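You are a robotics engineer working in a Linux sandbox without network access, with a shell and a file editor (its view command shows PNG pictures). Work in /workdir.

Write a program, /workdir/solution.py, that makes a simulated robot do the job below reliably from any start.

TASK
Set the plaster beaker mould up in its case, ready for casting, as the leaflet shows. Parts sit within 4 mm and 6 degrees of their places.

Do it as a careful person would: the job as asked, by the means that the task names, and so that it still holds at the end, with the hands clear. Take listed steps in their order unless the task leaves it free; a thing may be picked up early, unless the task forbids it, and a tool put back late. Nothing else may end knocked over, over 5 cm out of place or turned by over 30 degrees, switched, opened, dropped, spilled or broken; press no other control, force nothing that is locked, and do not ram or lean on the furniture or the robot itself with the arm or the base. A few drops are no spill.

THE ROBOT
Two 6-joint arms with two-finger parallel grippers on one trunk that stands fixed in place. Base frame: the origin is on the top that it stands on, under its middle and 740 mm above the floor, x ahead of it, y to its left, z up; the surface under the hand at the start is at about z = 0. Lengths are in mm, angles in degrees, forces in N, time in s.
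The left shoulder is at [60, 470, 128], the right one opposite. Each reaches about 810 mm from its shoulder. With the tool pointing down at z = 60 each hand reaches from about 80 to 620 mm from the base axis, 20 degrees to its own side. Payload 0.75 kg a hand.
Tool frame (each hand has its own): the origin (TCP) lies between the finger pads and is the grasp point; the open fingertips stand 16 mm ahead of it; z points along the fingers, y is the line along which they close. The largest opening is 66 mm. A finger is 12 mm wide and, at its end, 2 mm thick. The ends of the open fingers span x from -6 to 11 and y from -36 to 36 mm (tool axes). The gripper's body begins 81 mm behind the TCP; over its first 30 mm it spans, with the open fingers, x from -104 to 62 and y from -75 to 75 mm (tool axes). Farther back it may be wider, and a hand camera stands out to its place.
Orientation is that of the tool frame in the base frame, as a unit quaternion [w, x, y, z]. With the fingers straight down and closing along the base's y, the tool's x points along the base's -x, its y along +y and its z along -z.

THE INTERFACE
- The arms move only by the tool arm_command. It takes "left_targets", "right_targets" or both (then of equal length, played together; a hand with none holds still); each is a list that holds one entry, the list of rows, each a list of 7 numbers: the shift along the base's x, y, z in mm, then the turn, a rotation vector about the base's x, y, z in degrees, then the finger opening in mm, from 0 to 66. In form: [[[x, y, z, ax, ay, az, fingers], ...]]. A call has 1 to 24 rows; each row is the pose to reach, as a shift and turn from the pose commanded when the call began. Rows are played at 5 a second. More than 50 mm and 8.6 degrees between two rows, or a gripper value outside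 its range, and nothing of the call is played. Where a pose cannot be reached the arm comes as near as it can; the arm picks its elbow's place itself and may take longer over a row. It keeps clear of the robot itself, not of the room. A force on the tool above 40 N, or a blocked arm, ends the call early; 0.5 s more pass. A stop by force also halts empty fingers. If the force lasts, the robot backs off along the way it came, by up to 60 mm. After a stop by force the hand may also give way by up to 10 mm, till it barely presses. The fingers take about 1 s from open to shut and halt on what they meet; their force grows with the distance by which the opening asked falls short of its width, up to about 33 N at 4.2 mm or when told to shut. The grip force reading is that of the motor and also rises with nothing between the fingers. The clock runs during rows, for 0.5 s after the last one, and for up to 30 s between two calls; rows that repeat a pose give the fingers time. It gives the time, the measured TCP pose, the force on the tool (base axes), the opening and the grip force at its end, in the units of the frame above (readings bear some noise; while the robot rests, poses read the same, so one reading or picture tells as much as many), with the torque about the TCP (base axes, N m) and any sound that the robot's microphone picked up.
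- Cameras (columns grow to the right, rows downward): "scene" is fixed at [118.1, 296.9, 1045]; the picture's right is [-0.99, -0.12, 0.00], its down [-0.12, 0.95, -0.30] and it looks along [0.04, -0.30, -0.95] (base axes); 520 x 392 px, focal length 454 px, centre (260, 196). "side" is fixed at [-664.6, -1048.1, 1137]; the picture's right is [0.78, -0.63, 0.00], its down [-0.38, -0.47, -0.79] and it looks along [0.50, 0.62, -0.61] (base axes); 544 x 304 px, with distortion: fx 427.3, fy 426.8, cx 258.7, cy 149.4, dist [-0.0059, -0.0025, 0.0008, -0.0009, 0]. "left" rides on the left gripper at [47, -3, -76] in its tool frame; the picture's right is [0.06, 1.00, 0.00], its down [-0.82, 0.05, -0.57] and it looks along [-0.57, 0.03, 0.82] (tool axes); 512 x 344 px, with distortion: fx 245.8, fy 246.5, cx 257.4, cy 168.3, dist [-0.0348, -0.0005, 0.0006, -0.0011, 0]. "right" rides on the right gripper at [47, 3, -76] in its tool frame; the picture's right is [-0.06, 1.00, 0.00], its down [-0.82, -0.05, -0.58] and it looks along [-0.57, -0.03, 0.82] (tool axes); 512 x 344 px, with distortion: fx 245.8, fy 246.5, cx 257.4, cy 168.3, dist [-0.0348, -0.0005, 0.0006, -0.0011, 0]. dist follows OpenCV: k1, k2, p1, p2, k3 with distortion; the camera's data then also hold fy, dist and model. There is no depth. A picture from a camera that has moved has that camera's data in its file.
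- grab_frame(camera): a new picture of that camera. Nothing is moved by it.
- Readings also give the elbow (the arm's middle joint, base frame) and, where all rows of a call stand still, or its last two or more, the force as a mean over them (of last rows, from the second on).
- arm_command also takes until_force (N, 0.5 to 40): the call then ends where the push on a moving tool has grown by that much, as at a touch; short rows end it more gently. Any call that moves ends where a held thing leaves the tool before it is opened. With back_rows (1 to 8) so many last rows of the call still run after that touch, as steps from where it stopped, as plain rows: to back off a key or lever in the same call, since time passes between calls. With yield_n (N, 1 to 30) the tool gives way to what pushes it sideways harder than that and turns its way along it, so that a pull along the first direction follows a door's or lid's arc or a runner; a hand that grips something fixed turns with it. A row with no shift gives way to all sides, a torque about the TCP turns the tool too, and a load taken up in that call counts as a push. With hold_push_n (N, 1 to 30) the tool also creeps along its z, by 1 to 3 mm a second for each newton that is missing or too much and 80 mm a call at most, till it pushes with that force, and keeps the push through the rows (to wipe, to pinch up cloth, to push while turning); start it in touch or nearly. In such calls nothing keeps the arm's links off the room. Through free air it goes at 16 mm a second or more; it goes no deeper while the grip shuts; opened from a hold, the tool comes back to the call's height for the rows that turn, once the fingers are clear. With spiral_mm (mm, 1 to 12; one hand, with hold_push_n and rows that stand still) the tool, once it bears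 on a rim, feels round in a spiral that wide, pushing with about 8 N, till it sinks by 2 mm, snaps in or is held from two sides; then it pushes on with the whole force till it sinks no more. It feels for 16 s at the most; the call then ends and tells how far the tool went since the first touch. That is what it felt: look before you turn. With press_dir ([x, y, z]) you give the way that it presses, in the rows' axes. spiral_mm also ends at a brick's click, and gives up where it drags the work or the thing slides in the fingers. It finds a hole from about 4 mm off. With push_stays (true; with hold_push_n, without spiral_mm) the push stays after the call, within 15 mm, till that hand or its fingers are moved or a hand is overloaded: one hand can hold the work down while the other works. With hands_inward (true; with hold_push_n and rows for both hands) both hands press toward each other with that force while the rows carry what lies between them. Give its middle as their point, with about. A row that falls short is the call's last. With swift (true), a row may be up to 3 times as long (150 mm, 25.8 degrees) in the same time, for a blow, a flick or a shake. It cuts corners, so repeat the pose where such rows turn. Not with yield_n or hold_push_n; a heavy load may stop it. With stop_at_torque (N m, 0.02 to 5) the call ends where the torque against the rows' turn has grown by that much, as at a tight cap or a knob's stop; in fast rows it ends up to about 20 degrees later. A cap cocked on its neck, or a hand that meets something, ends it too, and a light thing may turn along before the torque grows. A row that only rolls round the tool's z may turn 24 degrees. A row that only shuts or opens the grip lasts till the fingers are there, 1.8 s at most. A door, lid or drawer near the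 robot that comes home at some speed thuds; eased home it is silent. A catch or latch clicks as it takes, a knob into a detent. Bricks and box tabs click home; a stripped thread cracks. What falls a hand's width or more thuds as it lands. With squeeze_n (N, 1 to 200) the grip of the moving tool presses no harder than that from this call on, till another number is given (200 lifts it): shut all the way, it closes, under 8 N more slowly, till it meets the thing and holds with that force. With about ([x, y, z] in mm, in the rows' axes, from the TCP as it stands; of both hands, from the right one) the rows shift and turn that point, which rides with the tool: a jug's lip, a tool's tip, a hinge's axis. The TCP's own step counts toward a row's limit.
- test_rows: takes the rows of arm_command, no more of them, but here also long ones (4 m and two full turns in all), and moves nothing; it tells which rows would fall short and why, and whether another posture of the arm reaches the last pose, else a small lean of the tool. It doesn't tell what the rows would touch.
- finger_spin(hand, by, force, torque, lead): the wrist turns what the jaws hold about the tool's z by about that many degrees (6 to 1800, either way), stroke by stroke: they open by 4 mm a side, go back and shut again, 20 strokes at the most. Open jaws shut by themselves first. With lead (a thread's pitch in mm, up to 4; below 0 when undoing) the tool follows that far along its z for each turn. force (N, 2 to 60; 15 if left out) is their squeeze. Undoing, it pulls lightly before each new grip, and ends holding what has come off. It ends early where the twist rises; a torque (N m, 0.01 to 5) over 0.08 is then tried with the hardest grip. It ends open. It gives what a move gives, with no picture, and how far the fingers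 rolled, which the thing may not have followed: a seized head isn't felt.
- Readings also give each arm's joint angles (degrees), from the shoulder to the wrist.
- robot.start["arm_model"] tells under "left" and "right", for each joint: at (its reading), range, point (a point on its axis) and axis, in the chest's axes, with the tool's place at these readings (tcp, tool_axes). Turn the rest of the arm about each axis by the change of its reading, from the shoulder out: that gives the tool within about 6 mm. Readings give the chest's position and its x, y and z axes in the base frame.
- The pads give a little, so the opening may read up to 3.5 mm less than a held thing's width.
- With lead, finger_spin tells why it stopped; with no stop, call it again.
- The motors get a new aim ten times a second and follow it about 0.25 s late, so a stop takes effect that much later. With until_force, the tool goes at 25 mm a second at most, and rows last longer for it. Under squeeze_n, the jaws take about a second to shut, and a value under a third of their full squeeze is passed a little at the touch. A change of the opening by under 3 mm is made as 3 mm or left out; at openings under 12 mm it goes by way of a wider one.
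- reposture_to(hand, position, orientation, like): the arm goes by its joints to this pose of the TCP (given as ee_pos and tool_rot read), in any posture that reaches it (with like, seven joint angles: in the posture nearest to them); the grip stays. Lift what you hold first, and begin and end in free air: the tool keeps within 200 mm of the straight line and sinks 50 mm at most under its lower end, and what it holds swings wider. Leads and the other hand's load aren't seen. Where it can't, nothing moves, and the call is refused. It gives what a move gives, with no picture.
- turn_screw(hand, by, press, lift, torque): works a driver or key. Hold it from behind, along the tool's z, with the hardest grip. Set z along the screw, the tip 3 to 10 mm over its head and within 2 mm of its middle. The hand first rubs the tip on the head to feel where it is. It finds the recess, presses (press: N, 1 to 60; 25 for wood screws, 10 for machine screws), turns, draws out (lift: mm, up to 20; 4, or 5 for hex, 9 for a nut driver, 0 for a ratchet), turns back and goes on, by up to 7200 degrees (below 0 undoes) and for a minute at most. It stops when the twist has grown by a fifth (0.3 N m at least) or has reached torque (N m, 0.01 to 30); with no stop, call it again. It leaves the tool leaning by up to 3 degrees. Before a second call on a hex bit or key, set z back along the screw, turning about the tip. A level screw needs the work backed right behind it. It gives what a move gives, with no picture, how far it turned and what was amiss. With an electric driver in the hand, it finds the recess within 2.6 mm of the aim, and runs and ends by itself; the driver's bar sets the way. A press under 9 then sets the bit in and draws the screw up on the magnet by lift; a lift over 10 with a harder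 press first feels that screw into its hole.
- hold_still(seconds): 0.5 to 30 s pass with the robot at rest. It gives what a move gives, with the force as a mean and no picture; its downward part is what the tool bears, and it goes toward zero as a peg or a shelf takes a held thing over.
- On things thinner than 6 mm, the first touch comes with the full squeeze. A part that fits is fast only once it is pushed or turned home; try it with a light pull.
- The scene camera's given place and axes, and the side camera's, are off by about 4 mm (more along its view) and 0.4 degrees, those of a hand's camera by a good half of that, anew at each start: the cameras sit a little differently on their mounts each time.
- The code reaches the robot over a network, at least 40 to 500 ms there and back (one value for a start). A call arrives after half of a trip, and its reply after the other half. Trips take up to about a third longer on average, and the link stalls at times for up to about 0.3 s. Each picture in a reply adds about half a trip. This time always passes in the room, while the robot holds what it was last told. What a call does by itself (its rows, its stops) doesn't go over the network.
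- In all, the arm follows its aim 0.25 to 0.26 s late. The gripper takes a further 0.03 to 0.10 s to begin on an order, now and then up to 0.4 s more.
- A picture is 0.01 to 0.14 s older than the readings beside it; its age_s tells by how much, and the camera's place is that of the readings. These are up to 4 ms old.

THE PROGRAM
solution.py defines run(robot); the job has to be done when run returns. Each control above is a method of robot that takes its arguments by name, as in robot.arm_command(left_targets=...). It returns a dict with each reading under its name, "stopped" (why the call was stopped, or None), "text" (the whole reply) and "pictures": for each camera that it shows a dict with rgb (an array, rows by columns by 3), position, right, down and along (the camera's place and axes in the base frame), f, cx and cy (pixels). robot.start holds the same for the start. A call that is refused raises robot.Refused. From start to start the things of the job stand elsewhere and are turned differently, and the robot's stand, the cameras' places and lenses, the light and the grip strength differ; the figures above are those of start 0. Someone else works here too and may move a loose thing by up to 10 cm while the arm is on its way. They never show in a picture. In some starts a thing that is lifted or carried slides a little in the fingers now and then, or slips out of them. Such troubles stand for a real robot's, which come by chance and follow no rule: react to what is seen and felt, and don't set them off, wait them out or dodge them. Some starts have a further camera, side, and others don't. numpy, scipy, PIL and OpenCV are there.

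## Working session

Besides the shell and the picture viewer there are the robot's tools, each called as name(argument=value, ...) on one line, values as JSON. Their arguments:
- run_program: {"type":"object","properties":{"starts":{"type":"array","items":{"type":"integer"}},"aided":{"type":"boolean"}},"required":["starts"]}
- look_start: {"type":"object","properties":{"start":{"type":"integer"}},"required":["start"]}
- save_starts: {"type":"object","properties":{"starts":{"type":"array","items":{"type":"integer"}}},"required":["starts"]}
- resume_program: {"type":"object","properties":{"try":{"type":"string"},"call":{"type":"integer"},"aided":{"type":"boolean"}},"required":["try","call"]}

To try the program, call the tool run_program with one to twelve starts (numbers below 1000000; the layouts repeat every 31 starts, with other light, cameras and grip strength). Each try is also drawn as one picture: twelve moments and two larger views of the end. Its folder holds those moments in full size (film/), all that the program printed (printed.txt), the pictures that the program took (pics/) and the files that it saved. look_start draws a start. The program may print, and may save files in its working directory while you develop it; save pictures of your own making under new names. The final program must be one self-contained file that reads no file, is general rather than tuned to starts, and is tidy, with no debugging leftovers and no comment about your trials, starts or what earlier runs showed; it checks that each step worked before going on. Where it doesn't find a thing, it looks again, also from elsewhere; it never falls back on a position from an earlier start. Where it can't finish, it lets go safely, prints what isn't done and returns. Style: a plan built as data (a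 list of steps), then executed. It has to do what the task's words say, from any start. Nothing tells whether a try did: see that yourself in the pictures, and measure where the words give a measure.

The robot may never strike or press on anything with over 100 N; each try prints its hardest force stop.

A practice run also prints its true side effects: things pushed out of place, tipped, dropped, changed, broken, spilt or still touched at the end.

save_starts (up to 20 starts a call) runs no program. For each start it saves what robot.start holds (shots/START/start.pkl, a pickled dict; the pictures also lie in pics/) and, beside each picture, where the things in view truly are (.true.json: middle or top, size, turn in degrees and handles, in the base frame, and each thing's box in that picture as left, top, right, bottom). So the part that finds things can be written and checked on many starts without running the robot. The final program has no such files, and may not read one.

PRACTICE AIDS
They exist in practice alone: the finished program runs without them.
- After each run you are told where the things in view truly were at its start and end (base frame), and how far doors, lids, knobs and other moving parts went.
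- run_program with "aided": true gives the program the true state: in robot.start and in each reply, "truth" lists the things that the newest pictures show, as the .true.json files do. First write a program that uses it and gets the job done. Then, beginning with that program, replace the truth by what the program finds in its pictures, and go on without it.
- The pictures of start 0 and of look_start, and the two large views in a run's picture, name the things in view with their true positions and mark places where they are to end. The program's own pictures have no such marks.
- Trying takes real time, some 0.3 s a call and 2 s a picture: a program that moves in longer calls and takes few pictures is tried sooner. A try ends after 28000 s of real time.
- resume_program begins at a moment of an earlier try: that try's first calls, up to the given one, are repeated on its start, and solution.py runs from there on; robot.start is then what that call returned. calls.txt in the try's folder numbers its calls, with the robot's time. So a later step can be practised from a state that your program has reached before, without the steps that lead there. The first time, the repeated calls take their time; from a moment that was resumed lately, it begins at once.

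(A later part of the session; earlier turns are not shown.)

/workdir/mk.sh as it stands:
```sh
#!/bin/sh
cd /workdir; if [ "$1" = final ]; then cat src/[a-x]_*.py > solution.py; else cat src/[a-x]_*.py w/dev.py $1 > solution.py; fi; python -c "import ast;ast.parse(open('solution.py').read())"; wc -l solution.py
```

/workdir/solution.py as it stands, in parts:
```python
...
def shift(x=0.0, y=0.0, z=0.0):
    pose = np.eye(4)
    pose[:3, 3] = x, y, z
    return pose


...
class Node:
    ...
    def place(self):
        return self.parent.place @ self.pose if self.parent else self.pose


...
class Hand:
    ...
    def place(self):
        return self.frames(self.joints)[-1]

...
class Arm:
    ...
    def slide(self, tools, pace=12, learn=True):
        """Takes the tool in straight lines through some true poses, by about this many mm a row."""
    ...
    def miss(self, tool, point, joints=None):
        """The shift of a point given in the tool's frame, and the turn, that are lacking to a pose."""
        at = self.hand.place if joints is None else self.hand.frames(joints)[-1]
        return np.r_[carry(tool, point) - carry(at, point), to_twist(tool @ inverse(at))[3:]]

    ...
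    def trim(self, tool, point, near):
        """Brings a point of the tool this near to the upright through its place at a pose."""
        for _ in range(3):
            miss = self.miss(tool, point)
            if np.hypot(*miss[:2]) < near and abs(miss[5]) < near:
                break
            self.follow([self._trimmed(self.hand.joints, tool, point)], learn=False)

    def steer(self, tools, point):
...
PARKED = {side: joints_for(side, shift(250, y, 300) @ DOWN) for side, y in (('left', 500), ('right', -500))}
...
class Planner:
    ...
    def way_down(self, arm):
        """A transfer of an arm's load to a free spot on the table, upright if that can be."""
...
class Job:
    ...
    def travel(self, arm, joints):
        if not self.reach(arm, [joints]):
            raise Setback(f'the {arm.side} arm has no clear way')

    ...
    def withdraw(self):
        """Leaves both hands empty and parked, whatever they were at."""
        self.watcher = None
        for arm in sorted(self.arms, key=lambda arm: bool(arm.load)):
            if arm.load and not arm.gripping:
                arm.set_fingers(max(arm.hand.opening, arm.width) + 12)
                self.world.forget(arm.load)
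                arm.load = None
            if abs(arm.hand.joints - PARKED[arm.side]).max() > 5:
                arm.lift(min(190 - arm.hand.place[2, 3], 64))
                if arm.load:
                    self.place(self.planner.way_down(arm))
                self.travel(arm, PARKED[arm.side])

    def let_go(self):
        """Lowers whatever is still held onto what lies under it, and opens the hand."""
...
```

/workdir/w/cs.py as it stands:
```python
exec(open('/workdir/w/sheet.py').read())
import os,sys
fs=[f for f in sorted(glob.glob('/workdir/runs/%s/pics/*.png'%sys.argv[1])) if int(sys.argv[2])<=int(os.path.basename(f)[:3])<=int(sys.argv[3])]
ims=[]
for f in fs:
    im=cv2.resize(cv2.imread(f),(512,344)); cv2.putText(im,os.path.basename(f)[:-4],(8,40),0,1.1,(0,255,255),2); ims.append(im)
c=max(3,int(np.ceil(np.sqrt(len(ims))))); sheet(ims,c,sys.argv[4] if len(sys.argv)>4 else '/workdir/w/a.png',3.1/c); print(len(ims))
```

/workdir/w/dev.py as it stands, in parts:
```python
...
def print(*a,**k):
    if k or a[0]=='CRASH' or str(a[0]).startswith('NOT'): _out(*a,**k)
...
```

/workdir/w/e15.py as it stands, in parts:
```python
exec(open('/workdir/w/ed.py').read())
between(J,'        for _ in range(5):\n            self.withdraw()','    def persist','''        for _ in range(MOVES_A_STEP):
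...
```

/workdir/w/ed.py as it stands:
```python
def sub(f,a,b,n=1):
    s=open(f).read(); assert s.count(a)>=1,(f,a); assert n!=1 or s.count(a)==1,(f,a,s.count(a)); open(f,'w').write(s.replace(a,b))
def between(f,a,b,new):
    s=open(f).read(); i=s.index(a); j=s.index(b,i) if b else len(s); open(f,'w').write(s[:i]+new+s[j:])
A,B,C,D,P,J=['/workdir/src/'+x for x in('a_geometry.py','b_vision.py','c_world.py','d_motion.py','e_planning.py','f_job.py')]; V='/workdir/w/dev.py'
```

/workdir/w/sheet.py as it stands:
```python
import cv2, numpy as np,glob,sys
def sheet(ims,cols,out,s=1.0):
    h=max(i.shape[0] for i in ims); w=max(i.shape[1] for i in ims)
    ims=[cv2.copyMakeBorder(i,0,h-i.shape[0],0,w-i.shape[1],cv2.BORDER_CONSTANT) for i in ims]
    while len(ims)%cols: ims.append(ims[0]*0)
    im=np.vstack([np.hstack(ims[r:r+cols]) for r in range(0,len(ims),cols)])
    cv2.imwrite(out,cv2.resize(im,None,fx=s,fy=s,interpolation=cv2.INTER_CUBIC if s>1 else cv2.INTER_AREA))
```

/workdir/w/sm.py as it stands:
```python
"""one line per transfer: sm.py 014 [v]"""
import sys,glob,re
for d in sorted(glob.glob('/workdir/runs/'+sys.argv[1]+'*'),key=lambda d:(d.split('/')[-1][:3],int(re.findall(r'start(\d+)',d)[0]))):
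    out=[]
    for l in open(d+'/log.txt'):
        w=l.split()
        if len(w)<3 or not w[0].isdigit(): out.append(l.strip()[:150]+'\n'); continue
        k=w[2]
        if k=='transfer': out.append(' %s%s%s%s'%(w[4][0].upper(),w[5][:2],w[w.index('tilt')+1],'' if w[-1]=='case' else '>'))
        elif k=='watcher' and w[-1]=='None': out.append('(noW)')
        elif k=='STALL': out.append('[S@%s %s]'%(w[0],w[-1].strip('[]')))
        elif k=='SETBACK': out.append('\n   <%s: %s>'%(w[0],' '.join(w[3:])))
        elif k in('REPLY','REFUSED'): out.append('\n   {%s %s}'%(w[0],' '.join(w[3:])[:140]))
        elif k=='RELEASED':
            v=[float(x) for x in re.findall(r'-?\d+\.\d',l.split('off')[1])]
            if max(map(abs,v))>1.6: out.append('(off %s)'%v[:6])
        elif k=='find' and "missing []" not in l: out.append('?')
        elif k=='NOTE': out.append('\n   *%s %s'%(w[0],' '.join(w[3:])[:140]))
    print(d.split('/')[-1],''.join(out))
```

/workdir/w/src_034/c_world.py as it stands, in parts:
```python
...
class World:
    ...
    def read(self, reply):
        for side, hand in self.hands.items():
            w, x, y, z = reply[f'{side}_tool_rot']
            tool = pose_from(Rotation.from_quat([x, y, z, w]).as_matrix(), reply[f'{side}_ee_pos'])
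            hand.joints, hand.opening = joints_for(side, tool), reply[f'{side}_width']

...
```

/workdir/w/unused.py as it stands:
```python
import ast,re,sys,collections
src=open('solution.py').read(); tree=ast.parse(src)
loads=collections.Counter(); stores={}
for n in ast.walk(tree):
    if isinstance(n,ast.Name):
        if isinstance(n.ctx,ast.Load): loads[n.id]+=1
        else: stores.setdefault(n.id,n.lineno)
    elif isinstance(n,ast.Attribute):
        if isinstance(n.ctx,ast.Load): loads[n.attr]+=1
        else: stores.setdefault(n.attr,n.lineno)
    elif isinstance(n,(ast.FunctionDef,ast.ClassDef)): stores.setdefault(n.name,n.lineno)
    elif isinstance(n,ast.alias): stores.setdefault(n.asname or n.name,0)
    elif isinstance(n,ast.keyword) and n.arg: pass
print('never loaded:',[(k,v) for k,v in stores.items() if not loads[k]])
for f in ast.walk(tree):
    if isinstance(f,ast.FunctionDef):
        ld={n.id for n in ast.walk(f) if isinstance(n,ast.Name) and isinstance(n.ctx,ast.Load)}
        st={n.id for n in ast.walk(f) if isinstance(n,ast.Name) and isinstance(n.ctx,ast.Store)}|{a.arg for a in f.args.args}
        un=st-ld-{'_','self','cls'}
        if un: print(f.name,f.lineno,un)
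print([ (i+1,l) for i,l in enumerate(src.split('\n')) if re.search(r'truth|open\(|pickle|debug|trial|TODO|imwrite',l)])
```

View /workdir/w/a.png

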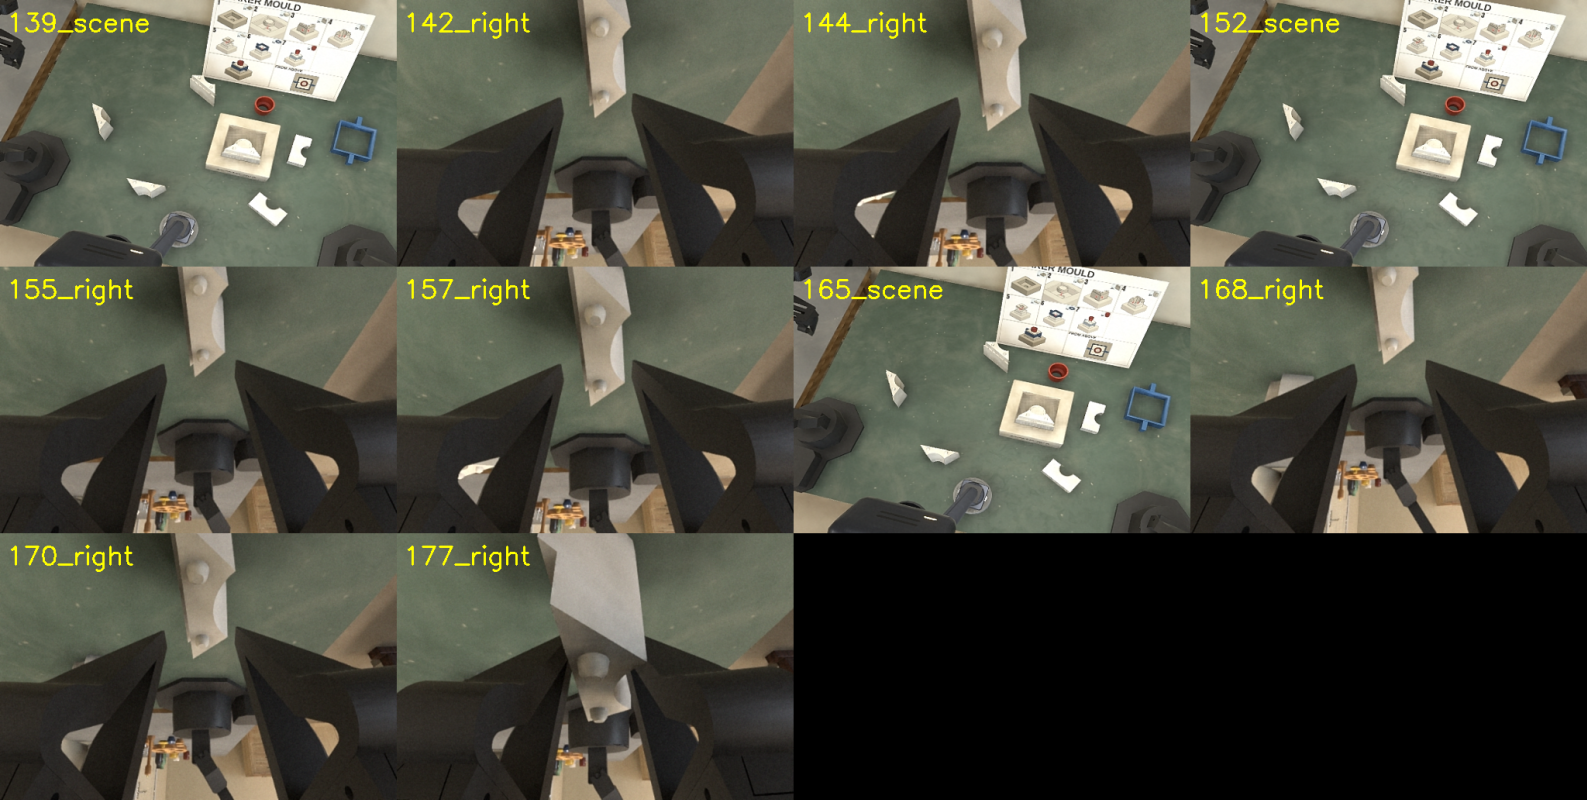

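View /workdir/w/b.png

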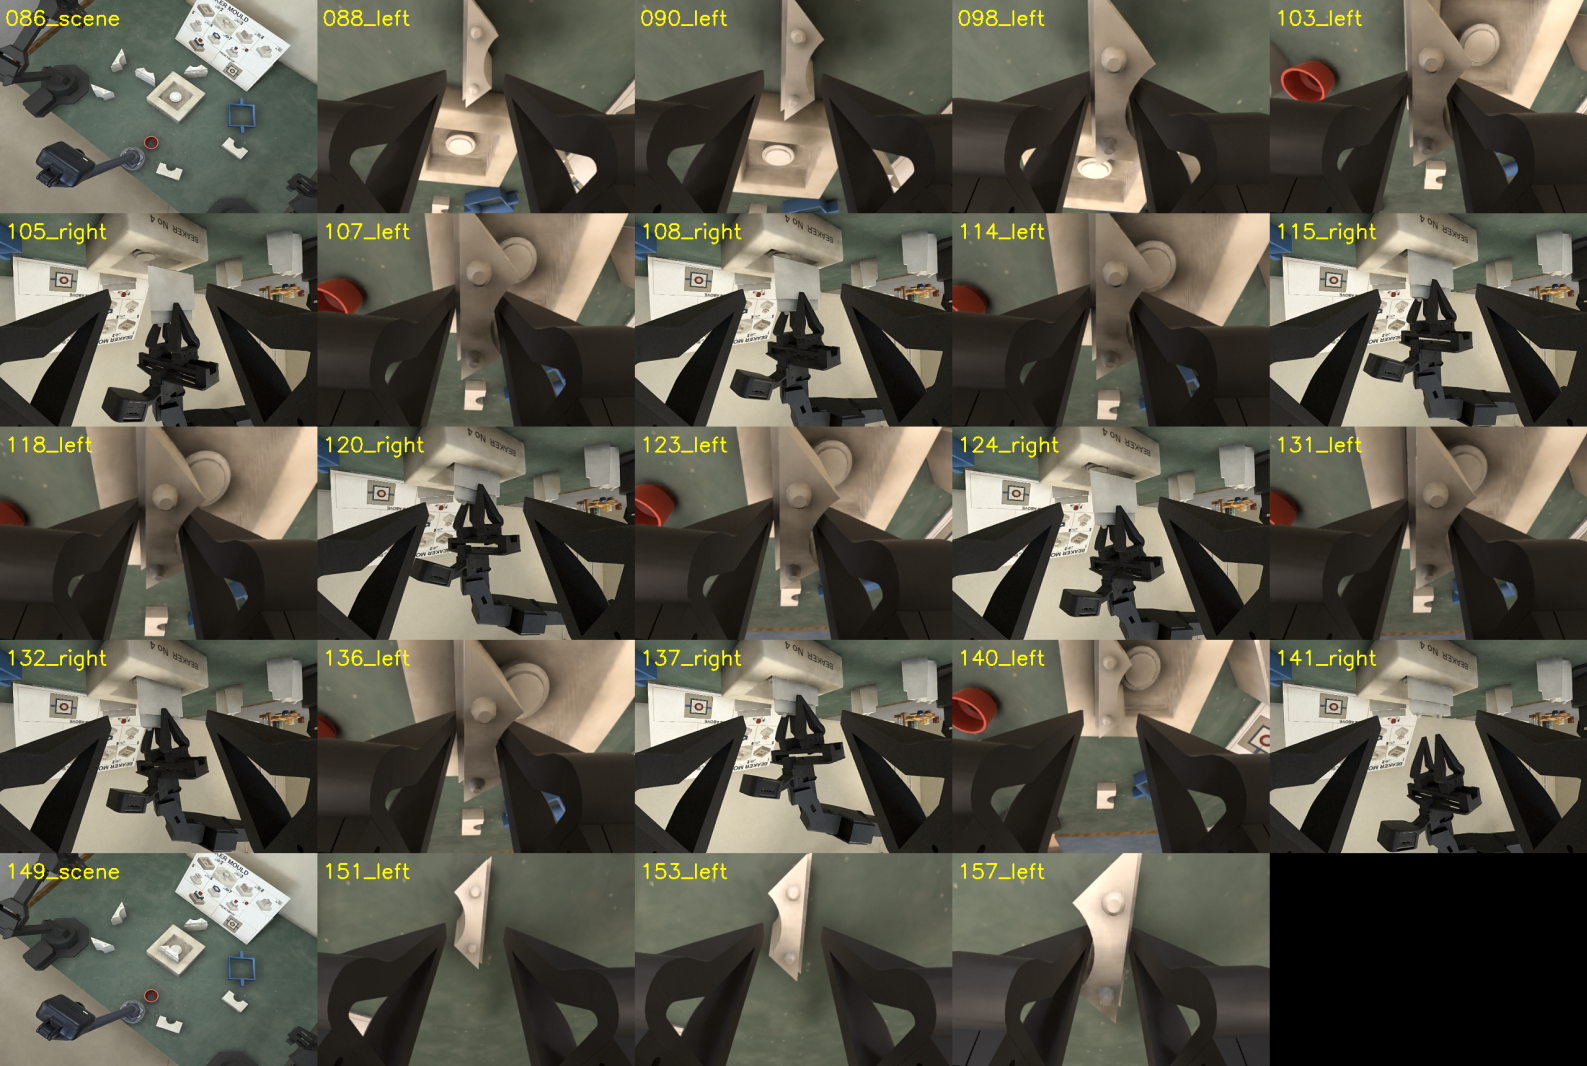

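```bash
cd /workdir && cp solution.py w/final_034.py && ./mk.sh && python w/cs.py 034_start92 307 352
```

```text
2164 solution.py
15
```

run_program(starts=[87,92], aided=true)

```text
start 87: the program ran to its end; ended at 1066 s after 418 calls; force stops 0; side effects: none; picture: runs/035_start87/film.png
truly, at the start (base frame, mm): foot piece middle [283.0, 222.0, 13.0], turned 65.0 degrees; side piece middle [456.0, 77.0, 46.0], turned -117.0 degrees; side piece middle [79.0, 124.0, 46.0], turned 96.0 degrees; side piece middle [228.0, 101.0, 46.0], turned 62.0 degrees; side piece middle [248.0, 319.0, 46.0], turned -144.0 degrees; collar half middle [132.0, -204.0, 12.0], turned -114.0 degrees; collar half middle [341.0, -243.0, 12.0], turned 179.0 degrees; mould band middle [424.0, -384.0, 16.0], turned -180.0 degrees; filling cup middle [452.0, -105.0, 25.0], turned 71.0 degrees; mould case middle [295.0, -86.0, 31.0], turned -86.0 degrees; leaflet middle [632.0, -91.0, 133.0], turned -85.0 degrees
truly, at the end (base frame, mm): foot piece middle [294.0, -86.0, 33.0], turned -172.0 degrees; side piece middle [291.0, -51.0, 74.0], turned -176.0 degrees; side piece middle [297.0, -122.0, 74.0], turned 4.0 degrees; side piece middle [259.0, -90.0, 74.0], turned -86.0 degrees; side piece middle [330.0, -84.0, 74.0], turned 94.0 degrees; collar half middle [270.0, -89.0, 125.0], turned -86.0 degrees; collar half middle [319.0, -85.0, 125.0], turned 95.0 degrees; mould band middle [295.0, -86.0, 110.0], turned 94.0 degrees; filling cup middle [296.0, -86.0, 148.0], turned -13.0 degrees

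start 92: the program ran to its end; ended at 924 s after 390 calls; force stops 0; side effects: none; picture: runs/035_start92/film.png
truly, at the start (base frame, mm): foot piece middle [239.0, 248.0, 13.0], turned -21.0 degrees; side piece middle [131.0, 307.0, 46.0], turned 108.0 degrees; side piece middle [301.0, 361.0, 46.0], turned -162.0 degrees; side piece middle [327.0, 224.0, 46.0], turned -81.0 degrees; side piece middle [482.0, 91.0, 46.0], turned -41.0 degrees; collar half middle [57.0, -145.0, 12.0], turned -67.0 degrees; collar half middle [314.0, -272.0, 12.0], turned -89.0 degrees; mould band middle [452.0, -197.0, 16.0], turned -140.0 degrees; filling cup middle [100.0, -9.0, 25.0], turned 103.0 degrees; mould case middle [330.0, 64.0, 31.0], turned -88.0 degrees; leaflet middle [666.0, 71.0, 133.0], turned -91.0 degrees
truly, at the end (base frame, mm): foot piece middle [330.0, 63.0, 33.0], turned -107.0 degrees; side piece middle [364.0, 64.0, 74.0], turned 92.0 degrees; side piece middle [330.0, 28.0, 74.0], turned 2.0 degrees; side piece middle [294.0, 62.0, 74.0], turned -88.0 degrees; side piece middle [328.0, 98.0, 74.0], turned -178.0 degrees; collar half middle [306.0, 63.0, 125.0], turned -88.0 degrees; collar half middle [353.0, 65.0, 125.0], turned 92.0 degrees; mould band middle [330.0, 64.0, 110.0], turned -88.0 degrees; filling cup middle [329.0, 64.0, 148.0], turned 14.0 degrees
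```

```bash
cd /workdir && cp w/final_034.py solution.py; python w/sm.py 035 | cut -c1-300; for s in 87 92; do grep -B9 -A3 SETBACK runs/035_start$s/log.txt | cut -c1-170; done
```

```text
035_start87  Lfo16 Rsi16 Rsi16 Lsi24 Lsi8> Rsi0 Rco0 Rco0 Rba0 Rfi0
035_start92  Lfo0 Lsi0 Lsi8 Lsi0 Lsi8[S@218 5.8] Rco16 Rco24 Rba8 Lfi0
```

```bash
cd /workdir && grep -A10 "transfer.*right side" runs/035_start87/log.txt | cut -c1-170 | head -26; grep -A22 "transfer.*right collar" runs/035_start92/log.txt | tail -23 | cut -c1-190; python - <<'E'
import glob,re,numpy as np
# final height miss of the descent before each grip
out=[]
for f in glob.glob('/workdir/runs/03[0135]_*/log.txt'):
    L=open(f).read().split('\n')
    for i,l in enumerate(L):
        if 'fingers 0 ->' in l:
            j=i-1; z=[]
            while j>0 and 'pic' not in L[j]:
                if 'slide miss' in L[j]: z.insert(0,float(re.findall(r'-?\d+\.\d',L[j].split('[')[1])[2]))
                j-=1
            out.append((f.split('/')[3],l.split()[0],z))
print(len(out)); 
for o in out:
    if len(o[2])>1: print(o)
E
```

```text
 72  204  transfer 0.1s right side piece 7 at [ 222.4  102.2   45.4] tilt 16 to case
 75  213   pic26 right 0.2s si7:169/88/78 | chg [-0.3  1.0  0.0  0.0 -0.0 -0.1] err [ 0.4  0.3 -0.5  0.1]
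 76  216   slide miss [ 0.3 -0.4  1.7  0.1 -0.1 -0.3] F [ -3.5 -12.2  -4.4] w 37.0
 77  216   pic27 right 0.3s si7:207/86/80 | chg [ 0.2 -0.1 -0.0  0.0  0.0 -0.1] err [ 0.5  0.3 -0.5 -0.0]
 77  216   trim  miss [ 0.3 -0.6  0.6  0.0 -0.2 -0.3]
 78  220   slide miss [-0.0  0.8  0.5  0.1 -0.1 -0.2] F [-1.9 -8.4 -2.8] w 37.0
 79  222   trim  miss [ 0.0 -0.4 -0.8 -0.2 -0.0 -0.2]
 80  224   fingers 0 -> 22.4 32.7
 81  227   slide miss [ 1.1  1.9  6.8  0.9 -0.4 -0.1] F [ 1.4  8.0 -0.5] w 22.2
 82  227   pic28 right 0.3s si7:281/70/75 | chg [ 0.5  0.1 -0.4 -0.4  0.2 -1.6] err [ 0.9  1.0 -0.4 -0.7] tilt 1
 87  250   watcher 0.4s [ 376.4   38.5  162.2]
--
112  307  transfer 0.1s right side piece 8 at [  73.1  125.6   45.4] tilt 16 to case
115  317   pic40 right 0.2s si8:168/87/81 | chg [-0.2  0.7  0.0  0.0 -0.0  0.1] err [ 0.2  0.1 -0.4 -0.3]
116  320   slide miss [ 0.0  1.7  3.1  0.4  0.1 -0.0] F [ 1.0 -6.2 -4.2] w 37.2
117  320   pic41 right 0.2s si8:216/86/82 | chg [ 0.1  0.0  0.0  0.0  0.0 -0.1] err [ 0.3  0.1 -0.4 -0.4]
118  323   trim  miss [-0.1 -0.1  2.6 -0.1  0.1 -0.1]
119  326   slide miss [-0.2 -0.2 -2.6 -0.1 -0.1  0.0] F [-0.4  1.2  0.3] w 37.2
120  328   slide miss [-0.3 -0.3 -1.0  0.0  0.1 -0.1] F [-0.1  2.9 -0.9] w 37.2
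120  328   trim  miss [-0.3 -0.3 -1.0  0.0  0.1 -0.1]
121  330   fingers 0 -> 22.4 32.9
122  332   slide miss [-0.3  0.0  2.7  0.2  0.2 -0.2] F [  0.3 -10.4  -5.3] w 22.2
123  332   pic42 right 0.2s si8:285/61/74 | chg [ 0.8 -0.7 -0.2 -0.0 -0.0 -1.6] err [ 0.8  0.3  0.1  0.3]
--
234  621  transfer 0.0s right side piece 5 at [110.1  -0.5  45.4] tilt 0 to case
237  630   pic81 right 0.1s ca1:61/96/73 si5:219/81/82 | chg [ 0.0  0.4  0.0 -0.0  0.0  0.2] err [ 0.6  0.4 -1.1  0.3]
279  665  transfer 0.1s right collar half 10 at [ 315.1 -270.5   12.0] tilt 24 to case
282  672   pic106 right 0.1s co10:238/99/95 | chg [-0.9 -0.1  0.0 -0.0  0.0 -0.1] err [-0.1 -1.5  0.4 -0.1]
283  675   slide miss [ 0.1 -0.2  0.0 -0.3  0.0 -0.2] F [-1.6 -0.4 -1.0] w 43.0
284  675   pic107 right 0.1s co10:215/99/96 | chg [ 0.0 -0.0  0.0 -0.0  0.0 -0.0] err [-0.0 -1.5  0.4 -0.2]
284  675   trim  miss [ 0.2 -0.4 -0.2 -0.4 -0.1 -0.2]
285  678   slide miss [-0.1 -1.3 -0.0  0.0 -0.1  0.1] F [ 0.2 -0.6 -1.9] w 43.0
288  683   trim  miss [ 0.8  0.2 -0.7  0.4 -0.3  0.0]
289  685   fingers 0 -> 29.3 20.3
290  688   slide miss [ 0.9  0.5  1.0  0.1 -0.2  0.4] F [-2.7 -2.5 -3.0] w 29.0
291  688   pic108 right 0.3s co10:160/96/87 | chg [-0.4 -1.2 -0.5  0.9 -1.6  0.7] err [-0.1 -1.1 -0.2 -0.8] tilt 2
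297  714   watcher 0.6s [ 353.3  207.6  243.3]
299  714   pic109 right 0.3s ca1:43/100/100 co10:162/97/97 | chg [ 0.2 -0.1  0.1 -0.2 -0.3  0.1] err [-0.4  0.3  0.0 -0.8] tilt 1
299  714   pic110 left 0.2s ca1:38/100/95 co10:155/96/98 | chg [-0.0 -0.2  0.1 -0.6 -0.1  0.0] err [-0.4  0.2  0.1 -0.8] tilt 1
300  718   slide miss [-0.9 -0.2  6.5  0.5 -0.1 -0.3] F [ 6.3  8.6  1.0] w 28.8
302  718   pic111 right 0.3s ca1:27/100/100 co10:162/97/97 | chg [ 0.0  0.2  0.1  0.0  0.0  0.0] err [-0.3 -0.7  0.4 -0.8]
302  718   pic112 left 0.2s ca1:37/100/87 co10:161/91/94 | chg [-0.0 -0.1 -0.0 -0.2 -0.1 -0.0] err [-0.3 -0.7  0.3 -0.8]
303  722   slide miss [-0.2  1.1 -5.1 -0.1  0.4 -0.1] F [ -9.3 -15.0  -7.2] w 28.8
304  724   slide miss [ 0.7  0.4  2.8  0.1 -0.2  0.1] F [-4.8 -7.6 -4.7] w 28.8
306  724   pic113 right 0.3s ca1:27/100/100 co10:161/97/97 | chg [ 0.1 -0.1 -0.1  0.1  0.1 -0.0] err [ 0.1 -0.1  0.2 -0.1]
306  724   pic114 left 0.2s ca1:37/100/91 co10:148/96/98 | chg [ 0.0 -0.1 -0.1 -0.1 -0.2  0.0] err [ 0.1 -0.1  0.1 -0.1]
307  727   trim  miss [-0.2 -0.4 -1.6 -0.3  0.2 -0.0]
311  734   pic115 right 0.3s ca1:26/100/100 co10:161/99/97 | chg [ 0.1 -0.1  0.1  0.1 -0.1  0.0] err [-0.5 -0.3 -0.4  0.1] tilt 1
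311  734   pic116 left 0.2s ca1:37/100/90 co10:158/77/92 | chg [ 0.0 -0.0  0.0 -0.1 -0.1  0.0] err [-0.5 -0.4 -0.4  0.1] tilt 1
256
('030_start45', '114', [2.8, 1.5])
('030_start44', '225', [-4.7, -1.2])
('035_start92', '198', [-2.7, -2.2, -2.3])
('031_start59', '302', [-2.6, -1.4])
('033_start82', '289', [-2.3, -2.8, -2.2, -0.3])
('031_start68', '42', [-2.0, -2.6, -2.1])
('030_start49', '111', [-2.1, -2.1, -1.2])
('035_start87', '121', [-2.6, -1.0])
('035_start87', '206', [2.4, 5.4, 3.4])
('031_start63', '40', [-2.8, 3.5, 3.5])
('031_start63', '417', [-2.0, 0.8])
```

View /workdir/w/a.png

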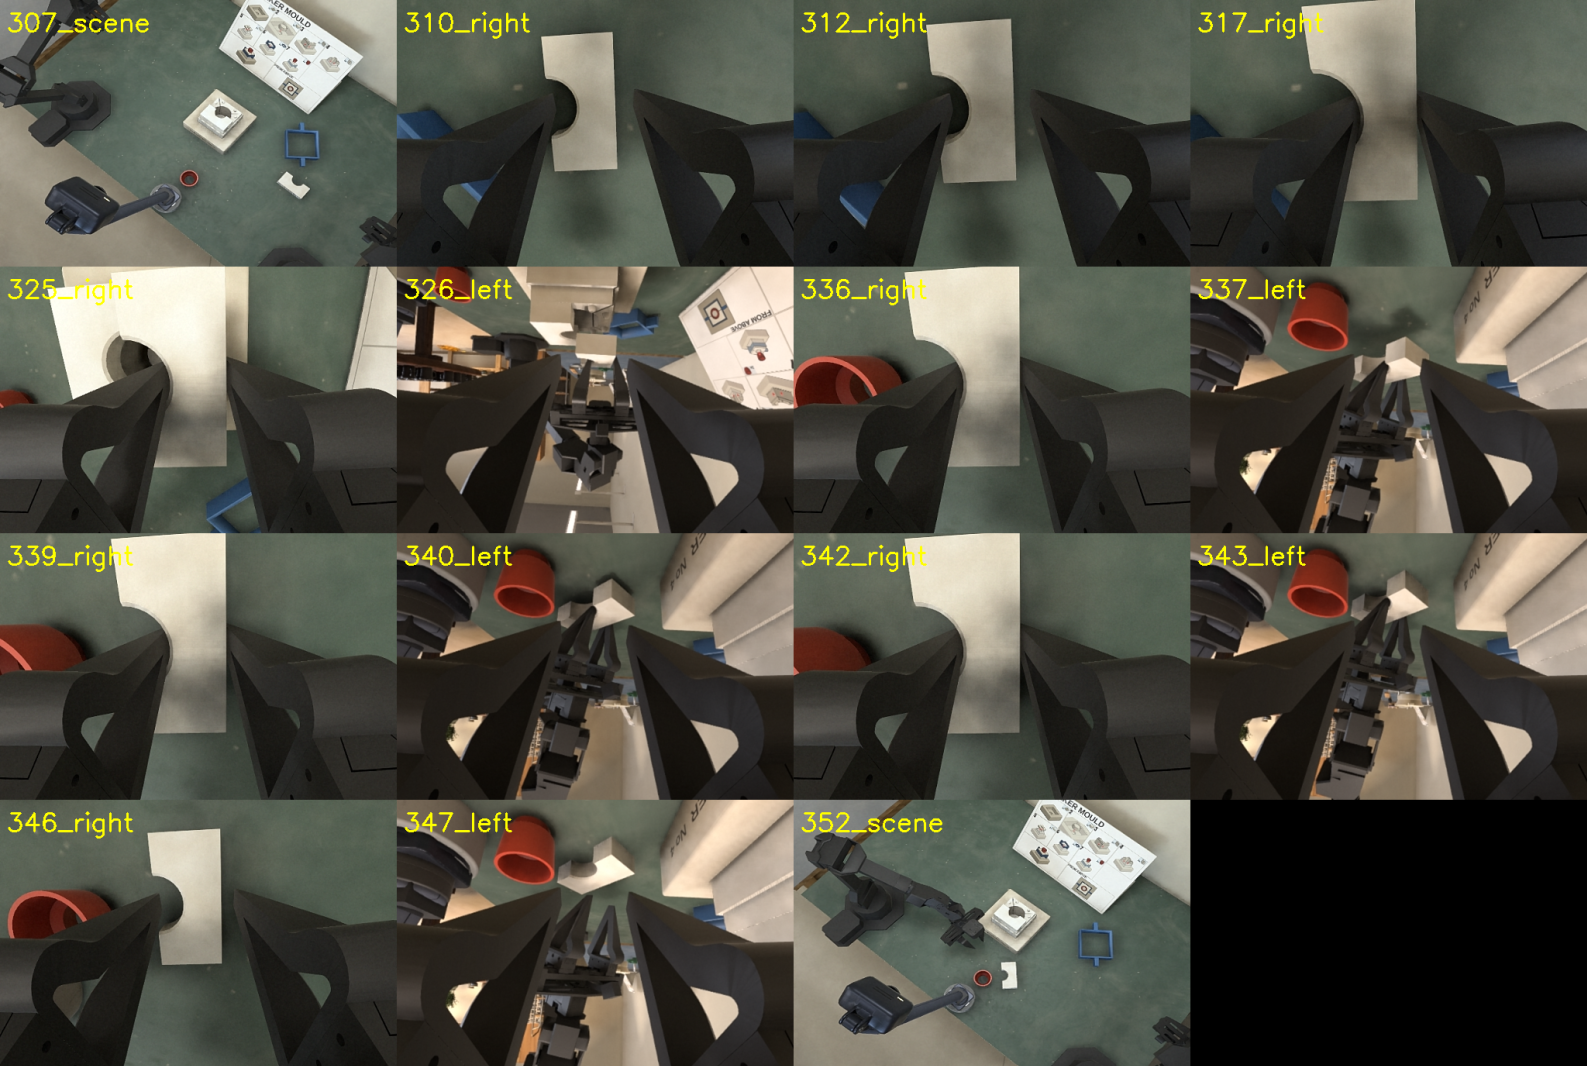

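```bash
cd /workdir && python - <<'E'
import glob,os
d='runs/034_start87'; L=[l.split() for l in open(d+'/calls.txt')]
P=[os.path.basename(f)[:-4] for f in sorted(glob.glob(d+'/pics/*.png')) if not os.path.basename(f).startswith('000')]
k=0; t0=0; out=[]
for n,t,_,c in L:
    if c=='grab_frame': out.append(P[k]); k+=1
    else: out.append('%.1f'%(float(t)-t0))
    t0=float(t)
print(' '.join(out[out.index('139_scene'):out.index('177_right')+1]))
E
```

```text
139_scene 6.0 3.9 142_right 2.7 144_right 3.5 1.7 1.7 3.1 5.7 3.9 152_scene 6.0 3.5 155_right 2.8 157_right 3.3 1.9 1.9 3.1 5.6 3.7 165_scene 6.0 3.5 168_right 2.7 170_right 3.5 1.7 1.7 2.3 2.5 177_right
```

```bash
cd /workdir && python - <<'E'
exec(open('/workdir/w/ed.py').read())
sub(J,'''        for _ in range(3):
            arm.slide([part.place @ grip], pace=8, learn=False)
            short = -arm.miss(part.place @ grip, tip)[2]
            if not 2 < abs(short) < 7:
                break
''','''        deeper = 0.0
        for repeat in range(4):
            arm.slide([shift(z=-deeper) @ part.place @ grip], pace=8, learn=False)
            short = -arm.miss(part.place @ grip, tip)[2]
            if not 2 < abs(short) < 7:
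                break
            if repeat:
                deeper += 0.6 * short
''')
sub(J,'''                    self.place(self.planner.way_down(arm))
                self.travel(arm, PARKED[arm.side])
''','''                    self.place(self.planner.way_down(arm))
                    return self.withdraw()
                self.travel(arm, PARKED[arm.side])
''')
E
./mk.sh final && python w/unused.py && diff w/final_034.py solution.py
```

```text
2049 solution.py
never loaded: [('_', 1178)]
[]
1860,1861c1860,1862
<         for _ in range(3):
<             arm.slide([part.place @ grip], pace=8, learn=False)
---
>         deeper = 0.0
>         for repeat in range(4):
>             arm.slide([shift(z=-deeper) @ part.place @ grip], pace=8, learn=False)
1864a1866,1867
>             if repeat:
>                 deeper += 0.6 * short
1975a1979
>                     return self.withdraw()
```

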